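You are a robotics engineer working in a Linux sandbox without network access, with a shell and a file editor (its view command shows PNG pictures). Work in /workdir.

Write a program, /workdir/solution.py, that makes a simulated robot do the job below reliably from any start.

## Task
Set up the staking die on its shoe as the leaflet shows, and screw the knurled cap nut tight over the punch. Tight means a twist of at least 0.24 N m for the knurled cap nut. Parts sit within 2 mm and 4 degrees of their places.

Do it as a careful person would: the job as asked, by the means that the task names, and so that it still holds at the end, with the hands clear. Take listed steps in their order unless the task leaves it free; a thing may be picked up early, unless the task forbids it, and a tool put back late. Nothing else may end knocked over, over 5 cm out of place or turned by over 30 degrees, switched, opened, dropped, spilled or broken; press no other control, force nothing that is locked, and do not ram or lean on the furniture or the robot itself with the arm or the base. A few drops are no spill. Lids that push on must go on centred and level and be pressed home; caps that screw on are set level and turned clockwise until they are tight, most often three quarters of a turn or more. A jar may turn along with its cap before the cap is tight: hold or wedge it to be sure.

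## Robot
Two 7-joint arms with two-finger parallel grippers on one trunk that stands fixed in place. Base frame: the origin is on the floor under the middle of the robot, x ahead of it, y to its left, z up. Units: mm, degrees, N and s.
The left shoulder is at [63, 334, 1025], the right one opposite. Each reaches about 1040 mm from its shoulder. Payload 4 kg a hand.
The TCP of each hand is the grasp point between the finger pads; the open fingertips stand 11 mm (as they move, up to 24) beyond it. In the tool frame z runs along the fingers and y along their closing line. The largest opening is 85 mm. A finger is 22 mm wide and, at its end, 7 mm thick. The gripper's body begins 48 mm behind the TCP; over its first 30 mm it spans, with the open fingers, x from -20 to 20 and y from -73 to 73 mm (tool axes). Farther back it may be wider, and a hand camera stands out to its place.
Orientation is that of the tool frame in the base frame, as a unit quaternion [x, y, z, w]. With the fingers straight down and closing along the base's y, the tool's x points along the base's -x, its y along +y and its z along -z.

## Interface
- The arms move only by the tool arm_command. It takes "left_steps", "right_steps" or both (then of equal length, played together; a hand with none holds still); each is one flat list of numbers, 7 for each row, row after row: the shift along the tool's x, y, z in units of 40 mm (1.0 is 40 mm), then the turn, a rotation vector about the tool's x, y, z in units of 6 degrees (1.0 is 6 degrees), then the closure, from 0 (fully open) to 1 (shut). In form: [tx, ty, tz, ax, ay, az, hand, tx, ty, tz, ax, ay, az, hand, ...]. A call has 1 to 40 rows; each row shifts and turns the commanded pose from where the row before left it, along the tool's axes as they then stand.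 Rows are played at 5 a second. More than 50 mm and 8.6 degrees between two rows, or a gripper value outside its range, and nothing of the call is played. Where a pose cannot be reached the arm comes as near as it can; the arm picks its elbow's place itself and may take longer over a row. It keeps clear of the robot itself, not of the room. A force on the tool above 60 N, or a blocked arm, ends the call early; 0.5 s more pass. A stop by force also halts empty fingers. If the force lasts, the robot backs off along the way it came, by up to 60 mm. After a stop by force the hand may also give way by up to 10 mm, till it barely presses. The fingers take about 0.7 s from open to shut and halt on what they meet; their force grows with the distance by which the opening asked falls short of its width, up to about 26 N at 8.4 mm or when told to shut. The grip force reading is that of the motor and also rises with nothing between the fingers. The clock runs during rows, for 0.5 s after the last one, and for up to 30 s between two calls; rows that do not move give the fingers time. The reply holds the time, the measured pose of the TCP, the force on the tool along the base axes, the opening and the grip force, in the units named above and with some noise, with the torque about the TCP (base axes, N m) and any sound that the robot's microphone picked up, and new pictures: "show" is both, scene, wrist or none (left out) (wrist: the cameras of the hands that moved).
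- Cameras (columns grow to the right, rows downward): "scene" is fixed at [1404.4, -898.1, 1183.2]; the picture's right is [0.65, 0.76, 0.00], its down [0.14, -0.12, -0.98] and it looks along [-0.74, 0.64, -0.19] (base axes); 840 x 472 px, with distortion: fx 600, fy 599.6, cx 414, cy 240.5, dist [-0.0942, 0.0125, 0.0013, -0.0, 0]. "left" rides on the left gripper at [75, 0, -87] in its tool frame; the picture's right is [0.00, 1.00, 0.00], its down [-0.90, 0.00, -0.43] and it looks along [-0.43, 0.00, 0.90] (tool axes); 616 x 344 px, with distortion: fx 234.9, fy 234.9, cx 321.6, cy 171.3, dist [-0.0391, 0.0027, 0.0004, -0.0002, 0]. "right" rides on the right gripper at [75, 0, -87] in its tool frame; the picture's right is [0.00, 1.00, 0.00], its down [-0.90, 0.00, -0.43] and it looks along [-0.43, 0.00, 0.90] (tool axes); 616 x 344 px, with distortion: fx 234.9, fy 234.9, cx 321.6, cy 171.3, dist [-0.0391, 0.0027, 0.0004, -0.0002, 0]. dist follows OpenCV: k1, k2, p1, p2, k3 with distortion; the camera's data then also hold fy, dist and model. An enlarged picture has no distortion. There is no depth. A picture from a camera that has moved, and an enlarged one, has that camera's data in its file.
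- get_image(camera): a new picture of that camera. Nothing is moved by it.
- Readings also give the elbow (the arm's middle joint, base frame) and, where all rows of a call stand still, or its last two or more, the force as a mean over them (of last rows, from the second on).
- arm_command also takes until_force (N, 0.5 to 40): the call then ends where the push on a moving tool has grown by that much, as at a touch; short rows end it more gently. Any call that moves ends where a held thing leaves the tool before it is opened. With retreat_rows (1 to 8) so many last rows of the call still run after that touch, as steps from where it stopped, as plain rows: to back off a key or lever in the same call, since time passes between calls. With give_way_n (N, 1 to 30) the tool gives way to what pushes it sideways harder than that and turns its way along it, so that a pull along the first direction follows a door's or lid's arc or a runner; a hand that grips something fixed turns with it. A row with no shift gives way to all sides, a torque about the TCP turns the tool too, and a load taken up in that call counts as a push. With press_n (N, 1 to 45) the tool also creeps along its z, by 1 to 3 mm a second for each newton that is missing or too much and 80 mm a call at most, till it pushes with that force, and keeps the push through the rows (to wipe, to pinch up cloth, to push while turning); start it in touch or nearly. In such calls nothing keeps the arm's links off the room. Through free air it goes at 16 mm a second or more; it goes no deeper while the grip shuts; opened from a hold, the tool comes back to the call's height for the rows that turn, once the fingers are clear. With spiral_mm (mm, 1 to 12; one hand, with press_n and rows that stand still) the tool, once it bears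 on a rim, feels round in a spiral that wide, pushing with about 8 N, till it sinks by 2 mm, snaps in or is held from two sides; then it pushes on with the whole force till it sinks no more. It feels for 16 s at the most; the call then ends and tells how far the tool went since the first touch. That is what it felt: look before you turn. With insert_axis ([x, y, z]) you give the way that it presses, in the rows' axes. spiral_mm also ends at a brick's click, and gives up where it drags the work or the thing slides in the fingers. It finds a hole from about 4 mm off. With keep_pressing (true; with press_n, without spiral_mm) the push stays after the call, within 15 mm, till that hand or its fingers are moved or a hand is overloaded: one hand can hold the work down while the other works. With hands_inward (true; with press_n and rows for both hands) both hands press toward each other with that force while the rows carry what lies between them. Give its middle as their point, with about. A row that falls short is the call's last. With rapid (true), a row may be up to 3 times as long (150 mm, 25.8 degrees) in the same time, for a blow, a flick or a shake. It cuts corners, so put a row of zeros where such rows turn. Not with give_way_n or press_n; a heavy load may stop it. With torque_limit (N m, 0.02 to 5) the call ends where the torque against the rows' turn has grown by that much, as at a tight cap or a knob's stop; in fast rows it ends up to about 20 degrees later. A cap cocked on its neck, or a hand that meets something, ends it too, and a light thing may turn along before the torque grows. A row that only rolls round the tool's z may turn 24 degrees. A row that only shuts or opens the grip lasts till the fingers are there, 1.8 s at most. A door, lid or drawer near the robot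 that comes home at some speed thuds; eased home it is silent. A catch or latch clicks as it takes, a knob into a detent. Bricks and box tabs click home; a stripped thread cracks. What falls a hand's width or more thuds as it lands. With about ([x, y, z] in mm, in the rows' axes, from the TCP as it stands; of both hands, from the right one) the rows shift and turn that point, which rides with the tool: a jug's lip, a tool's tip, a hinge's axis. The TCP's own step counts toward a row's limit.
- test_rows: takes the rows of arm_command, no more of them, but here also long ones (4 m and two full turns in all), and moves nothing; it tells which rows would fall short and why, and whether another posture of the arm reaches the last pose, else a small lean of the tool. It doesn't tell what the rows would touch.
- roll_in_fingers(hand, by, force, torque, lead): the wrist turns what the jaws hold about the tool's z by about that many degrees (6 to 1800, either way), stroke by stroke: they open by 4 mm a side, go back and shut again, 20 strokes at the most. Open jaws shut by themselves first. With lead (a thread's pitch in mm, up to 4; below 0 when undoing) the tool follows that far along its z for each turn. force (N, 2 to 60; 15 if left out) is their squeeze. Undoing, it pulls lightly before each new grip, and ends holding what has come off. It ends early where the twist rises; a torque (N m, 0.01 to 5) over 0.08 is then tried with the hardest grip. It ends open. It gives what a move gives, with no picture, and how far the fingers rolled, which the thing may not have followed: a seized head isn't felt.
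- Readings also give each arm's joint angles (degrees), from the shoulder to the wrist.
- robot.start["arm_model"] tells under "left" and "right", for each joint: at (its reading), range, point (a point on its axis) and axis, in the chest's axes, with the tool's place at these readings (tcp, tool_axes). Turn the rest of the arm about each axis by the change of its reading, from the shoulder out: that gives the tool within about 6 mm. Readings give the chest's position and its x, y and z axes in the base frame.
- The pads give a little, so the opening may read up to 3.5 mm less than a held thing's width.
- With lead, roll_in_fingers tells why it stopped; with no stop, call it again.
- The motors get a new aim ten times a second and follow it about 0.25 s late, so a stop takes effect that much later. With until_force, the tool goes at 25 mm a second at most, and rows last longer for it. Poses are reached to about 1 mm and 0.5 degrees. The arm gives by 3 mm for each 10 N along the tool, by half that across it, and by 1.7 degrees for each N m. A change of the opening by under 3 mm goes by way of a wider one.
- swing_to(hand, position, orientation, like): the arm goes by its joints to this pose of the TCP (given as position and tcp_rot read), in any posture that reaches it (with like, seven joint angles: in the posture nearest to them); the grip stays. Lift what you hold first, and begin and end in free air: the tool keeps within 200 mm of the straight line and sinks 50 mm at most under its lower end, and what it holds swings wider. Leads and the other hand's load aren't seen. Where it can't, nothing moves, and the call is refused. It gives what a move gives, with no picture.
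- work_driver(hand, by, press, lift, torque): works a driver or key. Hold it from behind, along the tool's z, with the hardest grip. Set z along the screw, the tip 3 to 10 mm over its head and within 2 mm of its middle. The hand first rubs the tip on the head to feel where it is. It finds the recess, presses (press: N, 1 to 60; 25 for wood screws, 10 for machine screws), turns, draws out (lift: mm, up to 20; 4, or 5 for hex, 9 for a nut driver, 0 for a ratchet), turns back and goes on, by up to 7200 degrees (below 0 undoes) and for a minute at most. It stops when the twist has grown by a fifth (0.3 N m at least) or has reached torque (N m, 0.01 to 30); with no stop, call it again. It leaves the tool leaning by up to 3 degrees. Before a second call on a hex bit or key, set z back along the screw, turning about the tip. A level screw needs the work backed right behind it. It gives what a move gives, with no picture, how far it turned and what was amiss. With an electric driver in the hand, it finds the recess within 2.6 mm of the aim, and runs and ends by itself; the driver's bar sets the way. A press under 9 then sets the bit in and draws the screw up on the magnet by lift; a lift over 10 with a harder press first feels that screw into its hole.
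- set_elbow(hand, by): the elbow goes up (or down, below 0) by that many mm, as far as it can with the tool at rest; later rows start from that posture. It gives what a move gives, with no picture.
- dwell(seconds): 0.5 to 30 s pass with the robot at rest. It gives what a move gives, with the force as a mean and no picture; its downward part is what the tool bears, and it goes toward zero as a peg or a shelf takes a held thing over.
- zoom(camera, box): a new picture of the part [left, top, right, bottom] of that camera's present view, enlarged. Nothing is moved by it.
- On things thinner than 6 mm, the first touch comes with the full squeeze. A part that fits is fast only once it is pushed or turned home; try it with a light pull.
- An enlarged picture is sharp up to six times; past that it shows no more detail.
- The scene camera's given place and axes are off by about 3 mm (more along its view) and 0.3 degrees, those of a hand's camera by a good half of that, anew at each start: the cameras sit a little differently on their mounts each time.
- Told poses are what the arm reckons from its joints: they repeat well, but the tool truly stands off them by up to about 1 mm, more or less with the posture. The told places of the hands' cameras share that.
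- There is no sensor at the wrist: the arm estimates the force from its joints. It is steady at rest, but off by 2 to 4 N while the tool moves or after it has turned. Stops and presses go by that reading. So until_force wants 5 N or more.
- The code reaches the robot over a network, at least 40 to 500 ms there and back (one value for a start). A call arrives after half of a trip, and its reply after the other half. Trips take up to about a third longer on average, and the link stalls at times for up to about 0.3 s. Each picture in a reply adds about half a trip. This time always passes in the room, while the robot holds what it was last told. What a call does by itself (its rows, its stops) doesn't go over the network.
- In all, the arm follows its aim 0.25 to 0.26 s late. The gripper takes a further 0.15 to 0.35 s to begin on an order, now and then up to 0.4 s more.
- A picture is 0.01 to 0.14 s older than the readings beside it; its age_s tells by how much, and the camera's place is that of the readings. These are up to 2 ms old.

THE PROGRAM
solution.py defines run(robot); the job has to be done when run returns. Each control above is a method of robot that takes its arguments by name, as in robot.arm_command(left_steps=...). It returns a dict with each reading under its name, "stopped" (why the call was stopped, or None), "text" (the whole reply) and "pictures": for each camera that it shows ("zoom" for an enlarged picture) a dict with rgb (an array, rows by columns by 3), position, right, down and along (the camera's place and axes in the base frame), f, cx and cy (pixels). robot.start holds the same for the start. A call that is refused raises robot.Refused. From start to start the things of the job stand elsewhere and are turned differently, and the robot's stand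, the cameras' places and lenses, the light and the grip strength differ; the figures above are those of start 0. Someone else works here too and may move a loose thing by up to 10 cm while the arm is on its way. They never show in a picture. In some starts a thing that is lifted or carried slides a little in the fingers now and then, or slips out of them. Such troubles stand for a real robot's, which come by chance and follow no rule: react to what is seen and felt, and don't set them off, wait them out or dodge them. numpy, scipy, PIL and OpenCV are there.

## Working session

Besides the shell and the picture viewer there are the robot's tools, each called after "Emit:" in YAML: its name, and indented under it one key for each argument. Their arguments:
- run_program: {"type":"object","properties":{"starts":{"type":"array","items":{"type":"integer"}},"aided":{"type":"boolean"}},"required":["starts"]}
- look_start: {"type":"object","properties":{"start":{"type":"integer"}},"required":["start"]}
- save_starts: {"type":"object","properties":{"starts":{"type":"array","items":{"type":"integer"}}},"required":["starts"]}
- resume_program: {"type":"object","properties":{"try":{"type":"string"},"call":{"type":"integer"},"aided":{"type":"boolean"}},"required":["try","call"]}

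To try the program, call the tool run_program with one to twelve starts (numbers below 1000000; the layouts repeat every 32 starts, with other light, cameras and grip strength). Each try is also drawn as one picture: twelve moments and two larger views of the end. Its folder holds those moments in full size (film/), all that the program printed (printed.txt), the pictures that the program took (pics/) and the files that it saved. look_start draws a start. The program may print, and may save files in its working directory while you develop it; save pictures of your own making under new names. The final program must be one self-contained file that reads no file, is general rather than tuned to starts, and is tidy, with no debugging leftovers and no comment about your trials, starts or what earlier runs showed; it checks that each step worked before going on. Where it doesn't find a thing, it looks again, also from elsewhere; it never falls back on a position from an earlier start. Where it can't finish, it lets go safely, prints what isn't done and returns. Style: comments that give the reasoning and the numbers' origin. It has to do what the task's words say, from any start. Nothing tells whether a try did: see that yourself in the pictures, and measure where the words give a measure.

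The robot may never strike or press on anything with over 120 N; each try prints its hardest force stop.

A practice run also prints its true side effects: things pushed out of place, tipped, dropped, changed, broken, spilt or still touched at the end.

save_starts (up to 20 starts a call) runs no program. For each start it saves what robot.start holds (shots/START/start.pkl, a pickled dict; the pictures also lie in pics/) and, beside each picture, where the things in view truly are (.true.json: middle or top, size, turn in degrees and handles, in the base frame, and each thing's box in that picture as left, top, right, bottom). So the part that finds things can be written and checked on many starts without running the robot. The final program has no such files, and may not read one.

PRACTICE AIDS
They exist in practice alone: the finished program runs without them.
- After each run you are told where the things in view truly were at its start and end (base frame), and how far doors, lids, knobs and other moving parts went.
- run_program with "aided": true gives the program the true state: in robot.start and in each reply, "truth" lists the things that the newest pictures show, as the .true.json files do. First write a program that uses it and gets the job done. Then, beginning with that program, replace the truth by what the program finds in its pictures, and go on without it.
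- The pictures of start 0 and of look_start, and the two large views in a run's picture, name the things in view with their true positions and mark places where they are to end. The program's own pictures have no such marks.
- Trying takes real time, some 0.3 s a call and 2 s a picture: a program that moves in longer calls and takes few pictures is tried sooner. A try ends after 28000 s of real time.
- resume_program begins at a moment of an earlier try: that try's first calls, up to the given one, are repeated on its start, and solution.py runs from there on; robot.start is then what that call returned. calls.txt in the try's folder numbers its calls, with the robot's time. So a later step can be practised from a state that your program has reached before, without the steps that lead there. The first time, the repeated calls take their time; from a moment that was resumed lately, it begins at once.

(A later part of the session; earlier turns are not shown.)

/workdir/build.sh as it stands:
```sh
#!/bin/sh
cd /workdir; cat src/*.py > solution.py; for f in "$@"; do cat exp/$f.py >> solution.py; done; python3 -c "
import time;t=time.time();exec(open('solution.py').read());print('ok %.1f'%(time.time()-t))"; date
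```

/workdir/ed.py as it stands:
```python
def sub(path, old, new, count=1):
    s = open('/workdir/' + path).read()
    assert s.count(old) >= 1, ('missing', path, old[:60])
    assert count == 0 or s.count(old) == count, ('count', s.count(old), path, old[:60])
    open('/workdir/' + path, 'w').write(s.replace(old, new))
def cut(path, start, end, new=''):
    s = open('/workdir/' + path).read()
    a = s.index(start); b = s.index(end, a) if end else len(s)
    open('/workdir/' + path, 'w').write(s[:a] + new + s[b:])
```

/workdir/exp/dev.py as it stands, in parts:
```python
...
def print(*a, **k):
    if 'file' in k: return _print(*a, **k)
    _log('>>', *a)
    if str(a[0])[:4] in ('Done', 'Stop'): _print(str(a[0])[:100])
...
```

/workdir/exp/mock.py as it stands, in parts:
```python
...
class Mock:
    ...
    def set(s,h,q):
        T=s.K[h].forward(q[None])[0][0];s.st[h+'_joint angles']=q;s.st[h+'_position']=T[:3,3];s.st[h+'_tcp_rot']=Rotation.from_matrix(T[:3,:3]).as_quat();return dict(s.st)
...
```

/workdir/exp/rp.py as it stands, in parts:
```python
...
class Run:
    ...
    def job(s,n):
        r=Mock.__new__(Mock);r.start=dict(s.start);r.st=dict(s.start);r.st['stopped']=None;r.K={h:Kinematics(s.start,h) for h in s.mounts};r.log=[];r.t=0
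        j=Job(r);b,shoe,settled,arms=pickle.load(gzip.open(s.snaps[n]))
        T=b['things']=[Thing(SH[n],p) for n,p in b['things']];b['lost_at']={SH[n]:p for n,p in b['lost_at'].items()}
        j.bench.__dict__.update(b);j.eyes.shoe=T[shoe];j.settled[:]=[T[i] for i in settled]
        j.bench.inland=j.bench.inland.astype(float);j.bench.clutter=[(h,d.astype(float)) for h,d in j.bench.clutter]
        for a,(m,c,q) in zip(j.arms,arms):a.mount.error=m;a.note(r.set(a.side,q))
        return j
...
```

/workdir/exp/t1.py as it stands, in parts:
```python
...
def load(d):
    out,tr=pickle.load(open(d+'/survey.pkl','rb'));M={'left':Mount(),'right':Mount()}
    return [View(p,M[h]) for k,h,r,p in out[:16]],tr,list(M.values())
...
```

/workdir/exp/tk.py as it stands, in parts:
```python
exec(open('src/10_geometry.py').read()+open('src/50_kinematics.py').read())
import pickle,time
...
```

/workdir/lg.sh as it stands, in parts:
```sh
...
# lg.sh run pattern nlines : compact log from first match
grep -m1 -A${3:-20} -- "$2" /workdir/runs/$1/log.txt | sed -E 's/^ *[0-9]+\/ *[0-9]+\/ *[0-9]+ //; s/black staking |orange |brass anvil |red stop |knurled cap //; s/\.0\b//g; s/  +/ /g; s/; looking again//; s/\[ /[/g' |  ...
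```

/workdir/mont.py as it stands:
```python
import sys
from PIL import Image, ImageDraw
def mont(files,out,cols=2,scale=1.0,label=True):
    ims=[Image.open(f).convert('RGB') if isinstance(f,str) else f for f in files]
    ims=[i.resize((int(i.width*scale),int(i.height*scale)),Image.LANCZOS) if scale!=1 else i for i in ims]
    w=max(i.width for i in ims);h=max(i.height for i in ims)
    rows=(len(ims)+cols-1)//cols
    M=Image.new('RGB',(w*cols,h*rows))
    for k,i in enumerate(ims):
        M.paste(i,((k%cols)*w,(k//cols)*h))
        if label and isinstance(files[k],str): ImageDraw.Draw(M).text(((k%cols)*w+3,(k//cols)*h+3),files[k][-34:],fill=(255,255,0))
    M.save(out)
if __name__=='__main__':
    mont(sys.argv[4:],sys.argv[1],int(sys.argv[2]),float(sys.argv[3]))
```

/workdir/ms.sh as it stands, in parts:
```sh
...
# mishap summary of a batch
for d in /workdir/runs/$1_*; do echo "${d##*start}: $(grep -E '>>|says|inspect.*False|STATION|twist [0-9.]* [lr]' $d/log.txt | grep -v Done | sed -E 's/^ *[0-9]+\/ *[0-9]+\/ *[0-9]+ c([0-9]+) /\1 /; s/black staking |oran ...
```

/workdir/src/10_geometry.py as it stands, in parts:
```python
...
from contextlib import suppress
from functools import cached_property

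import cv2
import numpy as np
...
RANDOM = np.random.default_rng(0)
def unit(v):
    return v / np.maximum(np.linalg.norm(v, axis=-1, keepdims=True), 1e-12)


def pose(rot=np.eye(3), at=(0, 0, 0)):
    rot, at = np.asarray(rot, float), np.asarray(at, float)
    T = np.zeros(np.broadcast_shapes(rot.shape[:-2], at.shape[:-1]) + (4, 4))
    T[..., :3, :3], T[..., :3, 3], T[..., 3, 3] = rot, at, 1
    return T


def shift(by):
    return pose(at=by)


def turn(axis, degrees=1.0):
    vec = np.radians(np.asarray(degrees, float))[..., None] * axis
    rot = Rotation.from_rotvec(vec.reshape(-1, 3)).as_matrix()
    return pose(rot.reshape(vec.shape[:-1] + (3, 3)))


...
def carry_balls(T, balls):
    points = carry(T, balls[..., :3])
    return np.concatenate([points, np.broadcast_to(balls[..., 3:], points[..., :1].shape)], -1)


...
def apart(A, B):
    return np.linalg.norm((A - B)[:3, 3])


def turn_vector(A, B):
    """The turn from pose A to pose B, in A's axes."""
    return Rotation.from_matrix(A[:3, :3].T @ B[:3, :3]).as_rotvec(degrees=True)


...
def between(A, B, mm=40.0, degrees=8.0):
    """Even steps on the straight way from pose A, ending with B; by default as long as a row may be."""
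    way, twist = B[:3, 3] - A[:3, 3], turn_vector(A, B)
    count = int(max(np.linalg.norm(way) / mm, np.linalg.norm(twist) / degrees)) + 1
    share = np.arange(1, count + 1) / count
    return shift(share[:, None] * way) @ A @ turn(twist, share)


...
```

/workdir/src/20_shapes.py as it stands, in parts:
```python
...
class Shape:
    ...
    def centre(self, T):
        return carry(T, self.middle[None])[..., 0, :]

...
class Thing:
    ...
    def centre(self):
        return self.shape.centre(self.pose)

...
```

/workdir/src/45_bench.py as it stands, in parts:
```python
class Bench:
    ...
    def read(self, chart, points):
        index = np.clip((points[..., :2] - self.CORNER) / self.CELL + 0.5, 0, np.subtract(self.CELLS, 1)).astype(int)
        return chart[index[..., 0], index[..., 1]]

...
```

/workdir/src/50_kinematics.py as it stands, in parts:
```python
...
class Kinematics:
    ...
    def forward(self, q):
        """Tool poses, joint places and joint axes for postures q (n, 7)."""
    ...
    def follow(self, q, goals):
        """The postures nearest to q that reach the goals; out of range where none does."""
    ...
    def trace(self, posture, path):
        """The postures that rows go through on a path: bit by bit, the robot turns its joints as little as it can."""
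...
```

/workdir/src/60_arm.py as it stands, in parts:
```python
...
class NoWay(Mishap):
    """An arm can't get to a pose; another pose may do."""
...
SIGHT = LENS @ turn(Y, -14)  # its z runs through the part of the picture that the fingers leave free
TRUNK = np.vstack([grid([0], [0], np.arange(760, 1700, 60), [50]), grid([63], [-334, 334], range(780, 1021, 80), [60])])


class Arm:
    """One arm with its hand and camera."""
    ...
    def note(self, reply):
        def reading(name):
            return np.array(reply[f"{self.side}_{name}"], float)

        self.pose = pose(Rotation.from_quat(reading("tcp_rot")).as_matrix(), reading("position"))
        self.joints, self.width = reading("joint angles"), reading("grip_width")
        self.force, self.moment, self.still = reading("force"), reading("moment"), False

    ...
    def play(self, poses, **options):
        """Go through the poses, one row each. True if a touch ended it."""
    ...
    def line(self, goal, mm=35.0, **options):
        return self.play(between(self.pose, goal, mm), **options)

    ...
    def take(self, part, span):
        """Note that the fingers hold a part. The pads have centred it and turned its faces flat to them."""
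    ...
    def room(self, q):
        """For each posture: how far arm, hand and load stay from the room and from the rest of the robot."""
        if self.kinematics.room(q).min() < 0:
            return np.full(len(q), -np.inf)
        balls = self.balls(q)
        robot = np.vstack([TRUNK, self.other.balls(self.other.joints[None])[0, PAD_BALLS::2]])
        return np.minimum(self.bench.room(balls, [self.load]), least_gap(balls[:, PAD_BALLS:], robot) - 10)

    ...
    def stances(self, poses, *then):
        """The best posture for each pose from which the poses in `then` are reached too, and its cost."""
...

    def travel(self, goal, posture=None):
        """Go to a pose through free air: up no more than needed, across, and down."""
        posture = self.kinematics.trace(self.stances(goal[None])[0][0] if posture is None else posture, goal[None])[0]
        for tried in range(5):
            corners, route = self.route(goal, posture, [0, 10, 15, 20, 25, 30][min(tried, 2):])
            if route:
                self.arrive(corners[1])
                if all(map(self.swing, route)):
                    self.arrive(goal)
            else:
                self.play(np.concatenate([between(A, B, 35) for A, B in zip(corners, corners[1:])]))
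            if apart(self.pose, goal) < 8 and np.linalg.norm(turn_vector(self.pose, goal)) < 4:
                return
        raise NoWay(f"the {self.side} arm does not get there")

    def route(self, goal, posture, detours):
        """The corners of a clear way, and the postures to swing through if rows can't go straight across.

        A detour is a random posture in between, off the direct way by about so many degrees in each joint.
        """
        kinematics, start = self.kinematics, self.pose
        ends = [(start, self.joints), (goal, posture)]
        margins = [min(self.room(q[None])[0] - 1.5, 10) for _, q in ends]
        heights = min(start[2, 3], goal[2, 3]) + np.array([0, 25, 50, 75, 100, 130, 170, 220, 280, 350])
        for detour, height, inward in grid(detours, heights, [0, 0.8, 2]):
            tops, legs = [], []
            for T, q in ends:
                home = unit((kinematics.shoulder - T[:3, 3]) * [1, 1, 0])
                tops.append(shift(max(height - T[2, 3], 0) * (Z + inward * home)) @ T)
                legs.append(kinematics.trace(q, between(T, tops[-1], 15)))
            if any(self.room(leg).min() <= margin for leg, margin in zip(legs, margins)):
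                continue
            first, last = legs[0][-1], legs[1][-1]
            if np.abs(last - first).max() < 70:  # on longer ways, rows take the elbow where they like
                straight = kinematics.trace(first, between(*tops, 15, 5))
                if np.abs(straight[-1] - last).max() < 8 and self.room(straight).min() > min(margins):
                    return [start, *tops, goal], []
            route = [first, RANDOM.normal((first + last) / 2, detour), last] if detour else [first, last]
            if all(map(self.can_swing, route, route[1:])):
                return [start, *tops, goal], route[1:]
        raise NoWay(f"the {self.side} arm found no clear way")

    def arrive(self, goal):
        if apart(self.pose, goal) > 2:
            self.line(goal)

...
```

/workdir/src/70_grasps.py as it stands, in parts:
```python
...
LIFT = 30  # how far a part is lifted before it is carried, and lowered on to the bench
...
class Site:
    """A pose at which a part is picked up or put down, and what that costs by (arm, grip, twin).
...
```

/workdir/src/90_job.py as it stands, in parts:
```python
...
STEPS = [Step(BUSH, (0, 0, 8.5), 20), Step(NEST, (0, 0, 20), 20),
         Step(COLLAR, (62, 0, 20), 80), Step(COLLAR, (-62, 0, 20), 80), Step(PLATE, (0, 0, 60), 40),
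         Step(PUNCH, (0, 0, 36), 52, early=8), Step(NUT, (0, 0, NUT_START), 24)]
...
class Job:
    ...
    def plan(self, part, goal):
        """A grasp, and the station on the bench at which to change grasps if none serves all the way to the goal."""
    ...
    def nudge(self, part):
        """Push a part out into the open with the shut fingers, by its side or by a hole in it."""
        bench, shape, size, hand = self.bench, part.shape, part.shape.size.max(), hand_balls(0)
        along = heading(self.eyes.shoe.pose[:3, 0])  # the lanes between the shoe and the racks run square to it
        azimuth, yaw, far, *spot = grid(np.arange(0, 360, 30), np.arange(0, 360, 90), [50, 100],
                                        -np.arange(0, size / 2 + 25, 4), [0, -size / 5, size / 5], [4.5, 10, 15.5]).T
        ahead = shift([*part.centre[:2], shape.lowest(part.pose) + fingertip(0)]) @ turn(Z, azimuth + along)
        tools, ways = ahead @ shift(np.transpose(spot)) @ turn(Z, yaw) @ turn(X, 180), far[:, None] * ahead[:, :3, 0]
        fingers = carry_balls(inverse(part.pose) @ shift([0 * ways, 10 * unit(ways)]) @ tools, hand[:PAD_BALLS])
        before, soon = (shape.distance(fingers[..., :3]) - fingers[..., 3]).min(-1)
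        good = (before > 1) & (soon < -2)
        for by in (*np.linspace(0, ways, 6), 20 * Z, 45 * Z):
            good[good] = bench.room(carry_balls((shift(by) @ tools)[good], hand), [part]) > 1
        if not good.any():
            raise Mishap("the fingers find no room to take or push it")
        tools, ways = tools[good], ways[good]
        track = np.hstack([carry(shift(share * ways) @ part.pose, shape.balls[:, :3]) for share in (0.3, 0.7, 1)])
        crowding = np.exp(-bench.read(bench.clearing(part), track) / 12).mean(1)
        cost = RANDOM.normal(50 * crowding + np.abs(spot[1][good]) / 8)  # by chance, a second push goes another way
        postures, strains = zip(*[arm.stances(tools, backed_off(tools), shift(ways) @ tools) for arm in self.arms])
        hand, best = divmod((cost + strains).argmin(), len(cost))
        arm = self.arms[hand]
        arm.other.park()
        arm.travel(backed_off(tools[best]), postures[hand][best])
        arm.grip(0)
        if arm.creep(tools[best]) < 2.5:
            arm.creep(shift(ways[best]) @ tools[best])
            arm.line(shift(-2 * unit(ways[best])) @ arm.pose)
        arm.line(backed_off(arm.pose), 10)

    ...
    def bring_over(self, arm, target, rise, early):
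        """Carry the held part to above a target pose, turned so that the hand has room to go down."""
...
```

```bash
cd /workdir && cat exp/mock.py; ls exp; grep -h -B3 -A8 "slipped" runs/0{32,34,37,40}_*/log.txt | grep -E "stop stopped|slipped|inspect.*True" | sed -E 's/^ *[0-9]+\/ *[0-9]+\/ *[0-9]+ //; s/black staking |orange |brass anvil |red stop |knurled cap //; s/\.[0-9]\b//g; s/  +/ /g; s/stop stopped in row//; s/: it slipped.*/ SLIP/; s/ [0-9.]+\/-?[0-9]+//g' | grep -B1 -A1 SLIP | grep -v '^--' | cut -c1-70 | paste - - - | cut -c1-190
```

```text
exec(open('/workdir/exp/lib.py').read())
class Mock:
    class Refused(Exception):pass
    def __init__(s,i):
        s.start=pickle.load(open(f'/workdir/shots/{i}/start.pkl','rb'));s.st=dict(s.start);s.st['stopped']=None
        s.K={h:Kinematics(s.start,h) for h in('left','right')};s.log=[];s.t=0
    def set(s,h,q):
        T=s.K[h].forward(q[None])[0][0];s.st[h+'_joint angles']=q;s.st[h+'_position']=T[:3,3];s.st[h+'_tcp_rot']=Rotation.from_matrix(T[:3,:3]).as_quat();return dict(s.st)
    def swing_to(s,hand,position,orientation,like):
        s.log.append(hand[0]+'S');s.t+=2+np.abs(np.array(like)-s.st[hand+'_joint angles']).max()/17;return s.set(hand,np.array(like))
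    def arm_command(s,**k):
        h='left' if 'left_steps' in k else 'right';q=np.array(s.st[h+'_joint angles']);T=s.K[h].forward(q[None])[0][0];s.log.append(h[0]+'r');s.t+=.5
        for r in np.reshape(k[h+'_steps'],(-1,7)):
            T=T@shift(r[:3]*40)@turn(r[3:6]*6);q=s.K[h].follow(q[None],T[None])[0];assert q[0]<900;s.t+=.2
        return s.set(h,q)
b1.pkl
base.py
bundle.py
col.py
dev.py
g1.py
leaf.py
lib.py
m1.py
m2.py
manual.py
mock.py
nutx.py
p1.py
peek.py
poses1.pkl
q.py
rect.py
rp.py
st.py
t1.py
t10.py
t11.py
t12.py
t13.py
t14.py
t15.py
t15s.py
t16.py
t2.py
t3.py
t4.py
t5.py
t6.py
t7.py
t8.py
t8s.py
t9.py
tk.py
c116 >> collar SLIP	c124 inspect collar True [576 156. 779] y9 t179 [([577, 155, 780], 0),	c90  12 (left hand): the held [615, 54, 843] [-0, -0, -1]
c90 >> nest plate SLIP	c109 inspect nest plate True [548 -33 747] y169 t179 [([548, -33, 748]	c61  8 (left hand): the held t [566, 55, 808] [-0, 1, 1]
c61 >> bush SLIP	c80 inspect bush True [592 126 751] y-136 t0 [([593, 126, 752], 0)]	c293  1 (left hand): the held t [818, 154, 801] [-0, -1, -1]
c293 >> nut SLIP	c305 inspect nut True [823 151 752] y140 t0 [([825, 151, 752], 0)]	c110 stop stopped (left hand): the held thing left [467, 25, 895] [-0,
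c110 >> nest plate SLIP	c126 inspect nest plate True [325 9 759] y103 t6 [([325, 9, 759], 7)]	c248 >> punch SLIP
c266 inspect punch True [688 -4 746] y86 t84 [([689, -5, 747], 84)]	c307 >> nut SLIP	c324 inspect nut True [ 724 -192 752] y-42 t0 [([724, -193, 752], 0)]
c179  10 (left hand): the held [575, 153, 883] [-0, -0, 1]	c179 >> collar SLIP	c205 inspect collar True [582 119 774] y-20 t90 [([453, 155, 780], 0),
c289 stop stopped (left hand): the held thing left [387, 225, 846] [2,	c289 >> punch SLIP	c305 inspect punch True [329 300 748] y-69 t77 [([330, 301, 749], 77)]
c79 >> bush SLIP	c103 inspect bush True [568 -10 753] y-88 t66 [([568, -10, 753], 67)]	c76 >> bush SLIP
c92 inspect bush True [554 259 751] y-166 t0 [([554, 259, 752], 0)]	c100  6 (left hand): the held t [515, 156, 808] [-0, 0, -1]	c100 >> bush SLIP
c124 inspect bush True [538. 227 751] y162 t0 [([538, 227, 752], 0)]	c300  10 (right hand): the held [462, -24, 1027] [0, 1, 1]	c300 >> punch SLIP
c316 inspect punch True [547 4 746] y88 t84 [([547, 4, 747], 84)]	c181 >> collar SLIP	c197 inspect collar True [742. 193 759] y-63 t179 [([503, 55, 780], 0)
c240  1 (left hand): the held t [458, 135, 802] [0, 0, -1]	c240 >> punch plate SLIP	c256 inspect punch plate True [453 114 759] y87 t8 [([454, 114, 761], 
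c147  8 (left hand): the held t [625, 56, 881] [0, -1, -0]	c147 >> collar SLIP	c171 inspect collar True [629 -54. 759] y103 t0 [([605, 206, 760], 0),
c105  3 (left hand): the held t [473, 64, 879] [-0, 0, -0]	c105 >> nest plate SLIP	c121 inspect nest plate True [476 67 759] y150 t10 [([478, 68, 759], 1
c277 >> punch SLIP	c293 inspect punch True [887 136 747] y-149 t84 [([888, 137, 747], 84)	c301  5 (left hand): the held t [755, 149, 933] [1, 1, -0]
c301 >> punch SLIP	c317 inspect punch True [880 99 747] y-130 t84 [([881, 100, 747], 84)]	c328 stop stopped (right hand): the held thing lef [597, 153, 926] [-0
c328 >> punch SLIP	c355 inspect punch True [658 43. 747] y-26 t84 [([660, 43, 747], 84)]	c146  9 (right hand): the held [625, -51, 881] [-0, 0, -1]
c146 >> collar SLIP	c171 inspect collar True [ 505 -102 754. ] y95 t90 [([608, -201, 774],	c215  7 (right hand): the held [578, -98, 877] [-3, 0, -2]
c215 >> collar SLIP	c231 inspect collar True [ 592 -216 773] y64 t0 [([592, -217, 774], 0)	c145  11 (left hand): the held [593, 58, 884] [0, 2, -1]
c145 >> collar SLIP	c161 inspect collar True [511 -53 759] y37 t179 [([713, 34, 774], 0), 	c206  6 (right hand): the held [409, -4, 802] [-1, -0, 1]
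c206 >> punch plate SLIP	c222 inspect punch plate True [408 -6 763] y2 t7 [([408, -6, 764], 7)]	c429  6 (left hand): the held t [622, 68, 786] [0, -0, 0]
c429 >> punch SLIP	c445 inspect punch True [623 72 746] y-89 t84 [([624, 73, 747], 84)]	c131 inspect collar True [548. 221 759] y113 t0 [([548, 222, 760], 0),
c138 >> collar SLIP	c154 inspect collar True [547 221 759] y160 t0 [([547, 222, 760], 0), 	c341 inspect nut True [752 193 752] y75 t0 [([752, 194, 752], 0)]
c350 >> nut SLIP	c366 inspect nut True [752 193 752] y81 t0 [([752, 193, 752], 0)]	c235 inspect punch True [ 597 -131 746] y13 t84 [([597, -131, 747], 84
c243 >> punch SLIP	c259 inspect punch True [ 596 -132 746] y13 t84 [([597, -132, 747], 84	c138  13 (left hand): the held [565, 104, 868] [-0, 0, -6]
c138 >> nest plate SLIP	c163 inspect nest plate True [559 29 760] y-93 t17 [([560, 30, 761], 1	c305  3 (left hand): the held t [423, 140, 881] [0, -0, 0]
c305 >> punch plate SLIP	c321 inspect punch plate True [422 141 766] y-141 t12 [([423, 141, 767	c73 stop stopped (left hand): the held thing left [685, 49, 1008] [-0,
c73 >> bush SLIP	c90 inspect bush True [782 180 753] y97 t66 [([783, 180, 753], 67)]	c341  6 (left hand): the held t [567, 294, 800] [-1, 0, -1]
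c341 >> nut SLIP	c357 inspect nut True [566 293 753] y104 t0 [([567, 294, 752], 0)]	c365  7 (left hand): the held t [563, 209, 877] [-0, -4, -0]
c365 >> nut SLIP	c381 inspect nut True [565 293. 753] y94 t0 [([566, 294, 752], 0)]	
```

```bash
cd /workdir && cat exp/lib.py | head -20; cat > exp/carry.py <<'EOF'
exec(open('/workdir/exp/rp.py').read())
import os, sys, time
from multiprocessing import Pool
def cases(name):
    f='/tmp/plans_%s.pkl'%name
    if os.path.exists(f) and not os.environ.get('REPLAN'): return pickle.load(open(f,'rb'))
    r=Run(name); out=[]; L=open(r.d+'/log.txt').read().split('\n')
    for a,b in zip(L,L[1:]):
        if ' plan ' in b and ' inspect ' in a:
            n=int(re.search(r' c(\d+) ',b)[1]); c=np.array(re.search(r'True \[([^]]*)\]',a)[1].split(),float)
            j=r.job(n); step=STEPS[len(j.settled)]; i=int(np.argmin([np.linalg.norm(t.centre-c) for t in j.bench.things])); part=j.bench.things[i]
            place=j.eyes.shoe.pose@shift(step.place)
            try: m,st=j.plan(part,Site(j.arms,part,shift(step.early*Z)@place,step.rise))
            except Mishap: continue
            out.append((n,i,m.arm.side,m.width,m.tool,m.posture,(st.pose,LIFT,0) if st else (place,step.rise+step.early,step.early)))
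    pickle.dump(out,open(f,'wb')); return out
def setup(r,case):
    n,i,side,width,tool,posture,put=case
    j=r.job(n); part=j.bench.things[i]; arm=j.arms[side=='right']; rob=arm.robot
    o=arm.other; o.note(rob.set(o.side,o.kinematics.trace(o.stances(o.rest[None])[0][0],o.rest[None])[0]))
    rob.st[side+'_grip_width']=width
    arm.note(rob.set(side,arm.kinematics.trace(posture,tool[None])[0])); arm.take(part,width)
    lifts = shift(np.outer(np.arange(LIFT, 100, 10), Z))
    free = j.bench.room(carry_balls(lifts @ part.pose, part.shape.balls), [part]) > 7
    arm.line(lifts[free.argmax()]@tool,10)
    return j,arm,part,put
def one(name):
    r=Run(name); out=[]
    for case in cases(name):
        j,arm,part,put=setup(r,case); rob=arm.robot; Q=[arm.joints]; TT=[0]; rob.t=0; rob.log=[]; set0=rob.set
        def st(h,q): Q.append(q); TT.append(rob.t); return set0(h,q)
        def rows(**k):
            h=arm.side; q=np.array(rob.st[h+'_joint angles']);T=rob.K[h].forward(q[None])[0][0];rob.log.append('r');rob.t+=.9
            for x in np.reshape(k[h+'_steps'],(-1,7)):
                T=T@shift(x[:3]*40)@turn(x[3:6]*6);q=rob.K[h].follow(q[None],T[None])[0];assert q[0]<900;rob.t+=.2; rep=st(h,q)
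            return rep
        rob.set=st; rob.arm_command=rows; t=time.process_time()
        try: j.bring_over(arm,*put)
        except Mishap as e: out.append((name[-3:],case[0],part.shape.name,9,0,0,0,0,'FAIL',0)); continue
        cpu=time.process_time()-t
        ts=np.arange(0,TT[-1],.1); q=np.array([np.interp(ts,TT,c) for c in np.array(Q).T]).T
        c=part.shape.centre(arm.kinematics.forward(q)[0]@arm.held); h=c[:,2]-j.bench.level-10; d=j.bench.read(j.bench.inland,c)
        p=np.where(d<=0,1,.5*np.exp(-d/(.3*h)))
        out.append((name[-3:],case[0],part.shape.name,p.sum()*.1,h.max(),d.min(),min(d[0],d[-1]),TT[-1],''.join(x[-1] for x in rob.log),cpu))
    return out
if __name__=='__main__':
    names=[d.split('/')[-1] for p in sys.argv[2:] for d in sorted(glob.glob('/workdir/runs/'+p+'*'))]
    with Pool(2) as P: R=sum(P.map(one,names,1),[])
    pickle.dump(R,open('/tmp/carry_%s.pkl'%sys.argv[1],'wb'))
    print(len(R),'fail',sum(x[8]=='FAIL' for x in R)); G=[x for x in R if x[8]!='FAIL']
    for s in sorted({x[2] for x in G})+['']:
        A=np.array([x[3:8]+x[9:] for x in G if s in x[2]]); print('%-20s n%3d risk %.3f hmax %.0f time %.1f cpu %.2f/%.1f  off %d'%(s,len(A),A[:,0].mean(),A[:,1].mean(),A[:,4].mean(),A[:,5].mean(),A[:,5].max(),(A[:,2]<=0).sum()))
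    for x in sorted(R,key=lambda x:-x[3])[:14]: print(x[0],x[1],x[2][-11:],'risk %.2f h %.0f in %.0f/%.0f t %.1f %s %.1f'%x[3:])
EOF
export OMP_NUM_THREADS=1; time python3 exp/carry.py base 034 037 040
```

```text
import glob,pickle,sys,time,json
sys.path.insert(0,'/workdir')
for f in sorted(glob.glob('/workdir/src/*.py')): exec(compile(open(f).read(),f,'exec'))
from PIL import Image
from mont import mont
np.set_printoptions(precision=2,suppress=True,linewidth=200)
def campose(p):
    return pose(Rotation.from_matrix(np.column_stack([p['right'],p['down'],p['along']])).as_matrix(),p['position'])
def draw(view,items,k=2,edgels=False,gamma=.7,crop=False,others=()):
    im=cv2.resize((255*(view.rgb/255.)**gamma).astype('uint8'),None,fx=k,fy=k,interpolation=cv2.INTER_CUBIC)
    if edgels:
        for e in view.edgels:
            u,v=((e+.5)*k-.5).round().astype(int);im[min(v,im.shape[0]-1),min(u,im.shape[1]-1)]=(0,255,255)
    al=[]
    for shape,T in items:
        e=view.edges_of(shape,T,others);px=(view.project(carry(T,e[:,:3]))+.5)*k-.5;al.append(px)
        for u,v in px.round().astype(int): cv2.circle(im,(u,v),0 if k<2 else 1,(255,0,255),-1)
    im=Image.fromarray(im)
    if crop and len(np.vstack(al)):
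        al=np.vstack(al);im=im.crop((*np.maximum(al.min(0)-20,0),*np.minimum(al.max(0)+20,im.size)))
298 fail 0
black staking punch  n 52 risk 1.289 hmax 157 time 12.3 cpu 0.50/1.0  off 15
brass anvil bush     n 41 risk 0.021 hmax 72 time 4.3 cpu 0.18/1.0  off 0
knurled cap nut      n 41 risk 0.100 hmax 122 time 4.2 cpu 0.35/1.0  off 1
orange nest plate    n 40 risk 0.082 hmax 119 time 7.6 cpu 0.24/0.3  off 0
punch plate          n 41 risk 0.053 hmax 122 time 5.8 cpu 0.29/0.4  off 0
red stop collar      n 83 risk 0.168 hmax 127 time 5.1 cpu 0.34/1.0  off 3
                     n298 risk 0.307 hmax 122 time 6.6 cpu 0.33/1.0  off 19
427 171 stop collar risk 6.55 h 164 in 0/122 t 12.8 rSr 0.3
429 266 aking punch risk 6.47 h 247 in 0/204 t 12.8 rSr 0.5
424 287 aking punch risk 6.31 h 157 in 0/122 t 13.3 rSr 0.4
414 245 aking punch risk 5.69 h 160 in 0/184 t 12.6 rSr 0.4
431 237 aking punch risk 5.41 h 157 in 0/130 t 15.0 rSr 0.4
426 383 aking punch risk 4.77 h 157 in 0/124 t 11.6 rSr 0.4
412 305 aking punch risk 4.43 h 159 in 0/80 t 11.1 rSr 0.3
420 233 aking punch risk 4.05 h 157 in 0/144 t 11.4 rSr 0.3
416 316 aking punch risk 3.76 h 157 in 0/92 t 12.2 rSr 0.4
437 240 aking punch risk 3.69 h 157 in 0/110 t 10.3 rSr 0.4
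408 283 aking punch risk 3.68 h 157 in 0/24 t 11.8 rSr 0.3
416 292 aking punch risk 3.16 h 157 in 0/148 t 13.8 rSSr 1.0
436 235 aking punch risk 2.84 h 157 in 0/60 t 14.3 rSr 0.4
420 267 led cap nut risk 2.55 h 138 in 0/24 t 12.7 rSSr 1.0
real	3m25.996s
user	6m8.394s
sys	0m11.047s
```

```bash
cd /workdir && cp -r src src_v1 && python3 - <<'EOF'
from ed import *
sub('src/10_geometry.py','from functools import cached_property\n','from functools import cached_property\nfrom itertools import islice, product\n')
cut('src/60_arm.py','    def travel(self','    def arrive(self','''    def travel(self, goal, posture=None):
        """Go to a pose through free air: up no more than needed, across, and down; a load stays over the bench."""
        posture = self.kinematics.trace(self.stances(goal[None])[0][0] if posture is None else posture, goal[None])[0]
        for tried in range(5):
            routes = self.routes(goal, posture, [0, 10, 15, 20, 25, 30][min(tried, 2):])
            route = min(islice(routes, 6), key=self.risk, default=None) if self.load else next(routes, None)
            if not route:
                break
            if route.swings:
                self.arrive(route.corners[1])
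                if all(map(self.swing, route.swings)):
                    self.arrive(goal)
            else:
                self.play(np.concatenate([between(A, B, 35) for A, B in zip(route.corners, route.corners[1:])]))
            if apart(self.pose, goal) < 8 and np.linalg.norm(turn_vector(self.pose, goal)) < 4:
                return
        raise NoWay(f"the {self.side} arm found no clear way")

    def routes(self, goal, posture, detours):
        """Clear ways to a pose, the low and direct ones first.

        A detour is a random posture in between, off the direct way by about so many degrees in each joint.
        """
        kinematics, start = self.kinematics, self.pose
        ends = [(start, self.joints), (goal, posture)]
        margins = [min(self.room(q[None])[0] - 1.5, 10) for _, q in ends]
        heights = min(start[2, 3], goal[2, 3]) + np.array([0, 25, 50, 75, 100, 130, 170, 220, 280, 350])
        # As the hand rises it may lean toward its shoulder, to stay within reach, or with a load toward the other end.
        leans = [((start + goal)[:3, 3] / 2, 1)] * bool(self.load) + [(kinematics.shoulder, by) for by in (0, 0.8, 2)]
        for detour, height, (toward, lean) in product(detours, heights, leans):
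            tops, legs = [], []
            for T, q in ends:
                rise, way = max(height - T[2, 3], 0), (toward - T[:3, 3]) * [1, 1, 0]
                tops.append(shift(rise * Z + min(lean * rise, np.linalg.norm(way)) * unit(way)) @ T)
                legs.append(kinematics.trace(q, between(T, tops[-1], 15)))
            if all(self.room(leg).min() > margin for leg, margin in zip(legs, margins)):
                for swings, across in self.crossings(tops, legs[0][-1], legs[1][-1], detour, min(margins)):
                    yield Route([start, *tops, goal], swings, np.vstack([*legs, across]))

    def crossings(self, tops, first, last, detour, margin):
        """Ways between two poses and their postures, by rows or else by swings: where to swing, and all postures."""
        kinematics = self.kinematics
        if np.abs(last - first).max() < 70:  # on longer ways, rows take the elbow where they like
            straight = kinematics.trace(first, between(*tops, 15, 5))
            if np.abs(straight[-1] - last).max() < 8 and self.room(straight).min() > margin:
                yield [], straight
                return
        halfway = RANDOM.normal((first + last) / 2, detour)
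        choices = [[first, halfway, last] if detour else [first, last]]
        if self.load:  # one long swing would take it far off the straight line
            on_line = pose(kinematics.forward(halfway[None])[0][:, :3, :3], np.mean(tops, 0)[:3, 3])
            choices.append([first, *kinematics.trace(halfway, on_line), last])
        for stops in choices:
            if all(map(self.can_swing, stops, stops[1:])):
                yield stops[1:], np.linspace(stops[:-1], stops[1:], 30).reshape(-1, 7)

    def risk(self, route):
        """How easily the load could slip and end on the floor; a part bounces about a third as far as it falls."""
        centres = self.load.shape.centre(self.kinematics.forward(route.postures)[0] @ self.held)
        return np.exp(-3 * self.bench.read(self.bench.inland, centres) / (centres[:, 2] - self.bench.level)).sum()

''')
sub('src/60_arm.py','''range(780, 1021, 80), [60])])
''','''range(780, 1021, 80), [60])])
# The tool's poses at a way's corners, the postures to swing to between the upper two, and all postures on the way.
Route = namedtuple("Route", "corners swings postures")
''')
EOF
export OMP_NUM_THREADS=1; time python3 exp/carry.py v2 034 037 040
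```

```text
298 fail 0
black staking punch  n 52 risk 0.049 hmax 148 time 13.0 cpu 0.90/1.2  off 0
brass anvil bush     n 41 risk 0.002 hmax 62 time 4.5 cpu 0.43/1.7  off 0
knurled cap nut      n 41 risk 0.015 hmax 121 time 4.1 cpu 0.79/1.0  off 0
orange nest plate    n 40 risk 0.078 hmax 117 time 7.7 cpu 0.74/1.5  off 0
punch plate          n 41 risk 0.014 hmax 123 time 5.9 cpu 0.66/0.9  off 0
red stop collar      n 83 risk 0.014 hmax 122 time 5.0 cpu 0.77/1.1  off 0
                     n298 risk 0.027 hmax 118 time 6.7 cpu 0.73/1.7  off 0
420 99  nest plate risk 0.35 h 162 in 44/44 t 9.3 rSr 0.8
416 292 aking punch risk 0.28 h 157 in 80/148 t 13.7 rSSr 0.9
438 130  nest plate risk 0.23 h 108 in 24/24 t 3.5 r 1.0
439 98  nest plate risk 0.21 h 131 in 36/36 t 6.9 rSr 0.7
420 267 led cap nut risk 0.20 h 138 in 24/24 t 13.4 rSSr 0.6
415 106  nest plate risk 0.19 h 112 in 52/52 t 9.5 rSr 0.6
418 101  nest plate risk 0.19 h 136 in 56/56 t 9.3 rSr 0.6
425 103  nest plate risk 0.17 h 135 in 48/48 t 7.3 rSr 0.7
408 283 aking punch risk 0.16 h 163 in 24/24 t 13.1 rSSr 1.1
437 170 stop collar risk 0.16 h 140 in 23/23 t 7.2 rSr 1.1
436 235 aking punch risk 0.15 h 157 in 60/60 t 15.5 rSSr 1.1
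411 101  nest plate risk 0.15 h 113 in 62/62 t 8.7 rSr 0.6
439 134 stop collar risk 0.14 h 115 in 16/16 t 2.9 r 0.8
443 99  nest plate risk 0.13 h 113 in 65/65 t 8.7 rSr 0.6
real	1m59.320s
user	3m39.096s
sys	0m3.740s
```

```bash
cd /workdir && python3 - <<'EOF'
from ed import *
cut('src/60_arm.py','    def risk(self','    def arrive(self','''    def risk(self, route):
        """How easily the load could graze something on a route, or slip and bounce off the bench.

        It may have slid by some 3 mm in the fingers, and it bounces about a third as far as it falls.
        """
        centres = self.load.shape.centre(self.kinematics.forward(route.postures)[0] @ self.held)
        inland, fall = self.bench.read(self.bench.inland, centres), centres[:, 2] - self.bench.level
        return np.sum(np.exp(-self.room(route.postures) / 3) / 3 + np.exp(-3 * inland / fall))

''')
sub('src/60_arm.py','between(T, tops[-1], 15)','between(T, tops[-1], 10)')
sub('src/90_job.py','''        cost = RANDOM.normal(50 * crowding + np.abs(spot[1][good]) / 8)  # by chance, a second push goes another way
''','''        brink = np.exp(-bench.read(bench.inland, part.centre + ways) / 30)
        cost = RANDOM.normal(50 * crowding + 20 * brink + np.abs(spot[1][good]) / 8)  # a second push may go another way
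''')
EOF
export OMP_NUM_THREADS=1; time python3 exp/carry.py v3 034 037 040 | head -12; ./build.sh dev; awk 'length>120{print FILENAME": "FNR}' src/*.py
```

```text
298 fail 0
black staking punch  n 52 risk 0.049 hmax 148 time 13.1 cpu 1.08/1.3  off 0
brass anvil bush     n 41 risk 0.003 hmax 72 time 4.8 cpu 0.53/2.1  off 0
knurled cap nut      n 41 risk 0.015 hmax 128 time 4.1 cpu 0.87/1.1  off 0
orange nest plate    n 40 risk 0.075 hmax 115 time 7.9 cpu 0.98/2.1  off 0
punch plate          n 41 risk 0.014 hmax 123 time 5.9 cpu 0.76/1.1  off 0
red stop collar      n 83 risk 0.015 hmax 122 time 5.0 cpu 0.86/1.5  off 0
                     n298 risk 0.027 hmax 120 time 6.8 cpu 0.86/2.1  off 0
420 99  nest plate risk 0.28 h 132 in 44/44 t 10.8 rSSr 1.1
416 292 aking punch risk 0.28 h 157 in 80/148 t 13.7 rSSr 1.2
438 130  nest plate risk 0.23 h 108 in 24/24 t 3.5 r 1.3
439 98  nest plate risk 0.21 h 131 in 36/36 t 6.9 rSr 1.0
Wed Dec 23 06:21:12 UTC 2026
real	2m18.590s
user	4m20.164s
sys	0m1.283s
```

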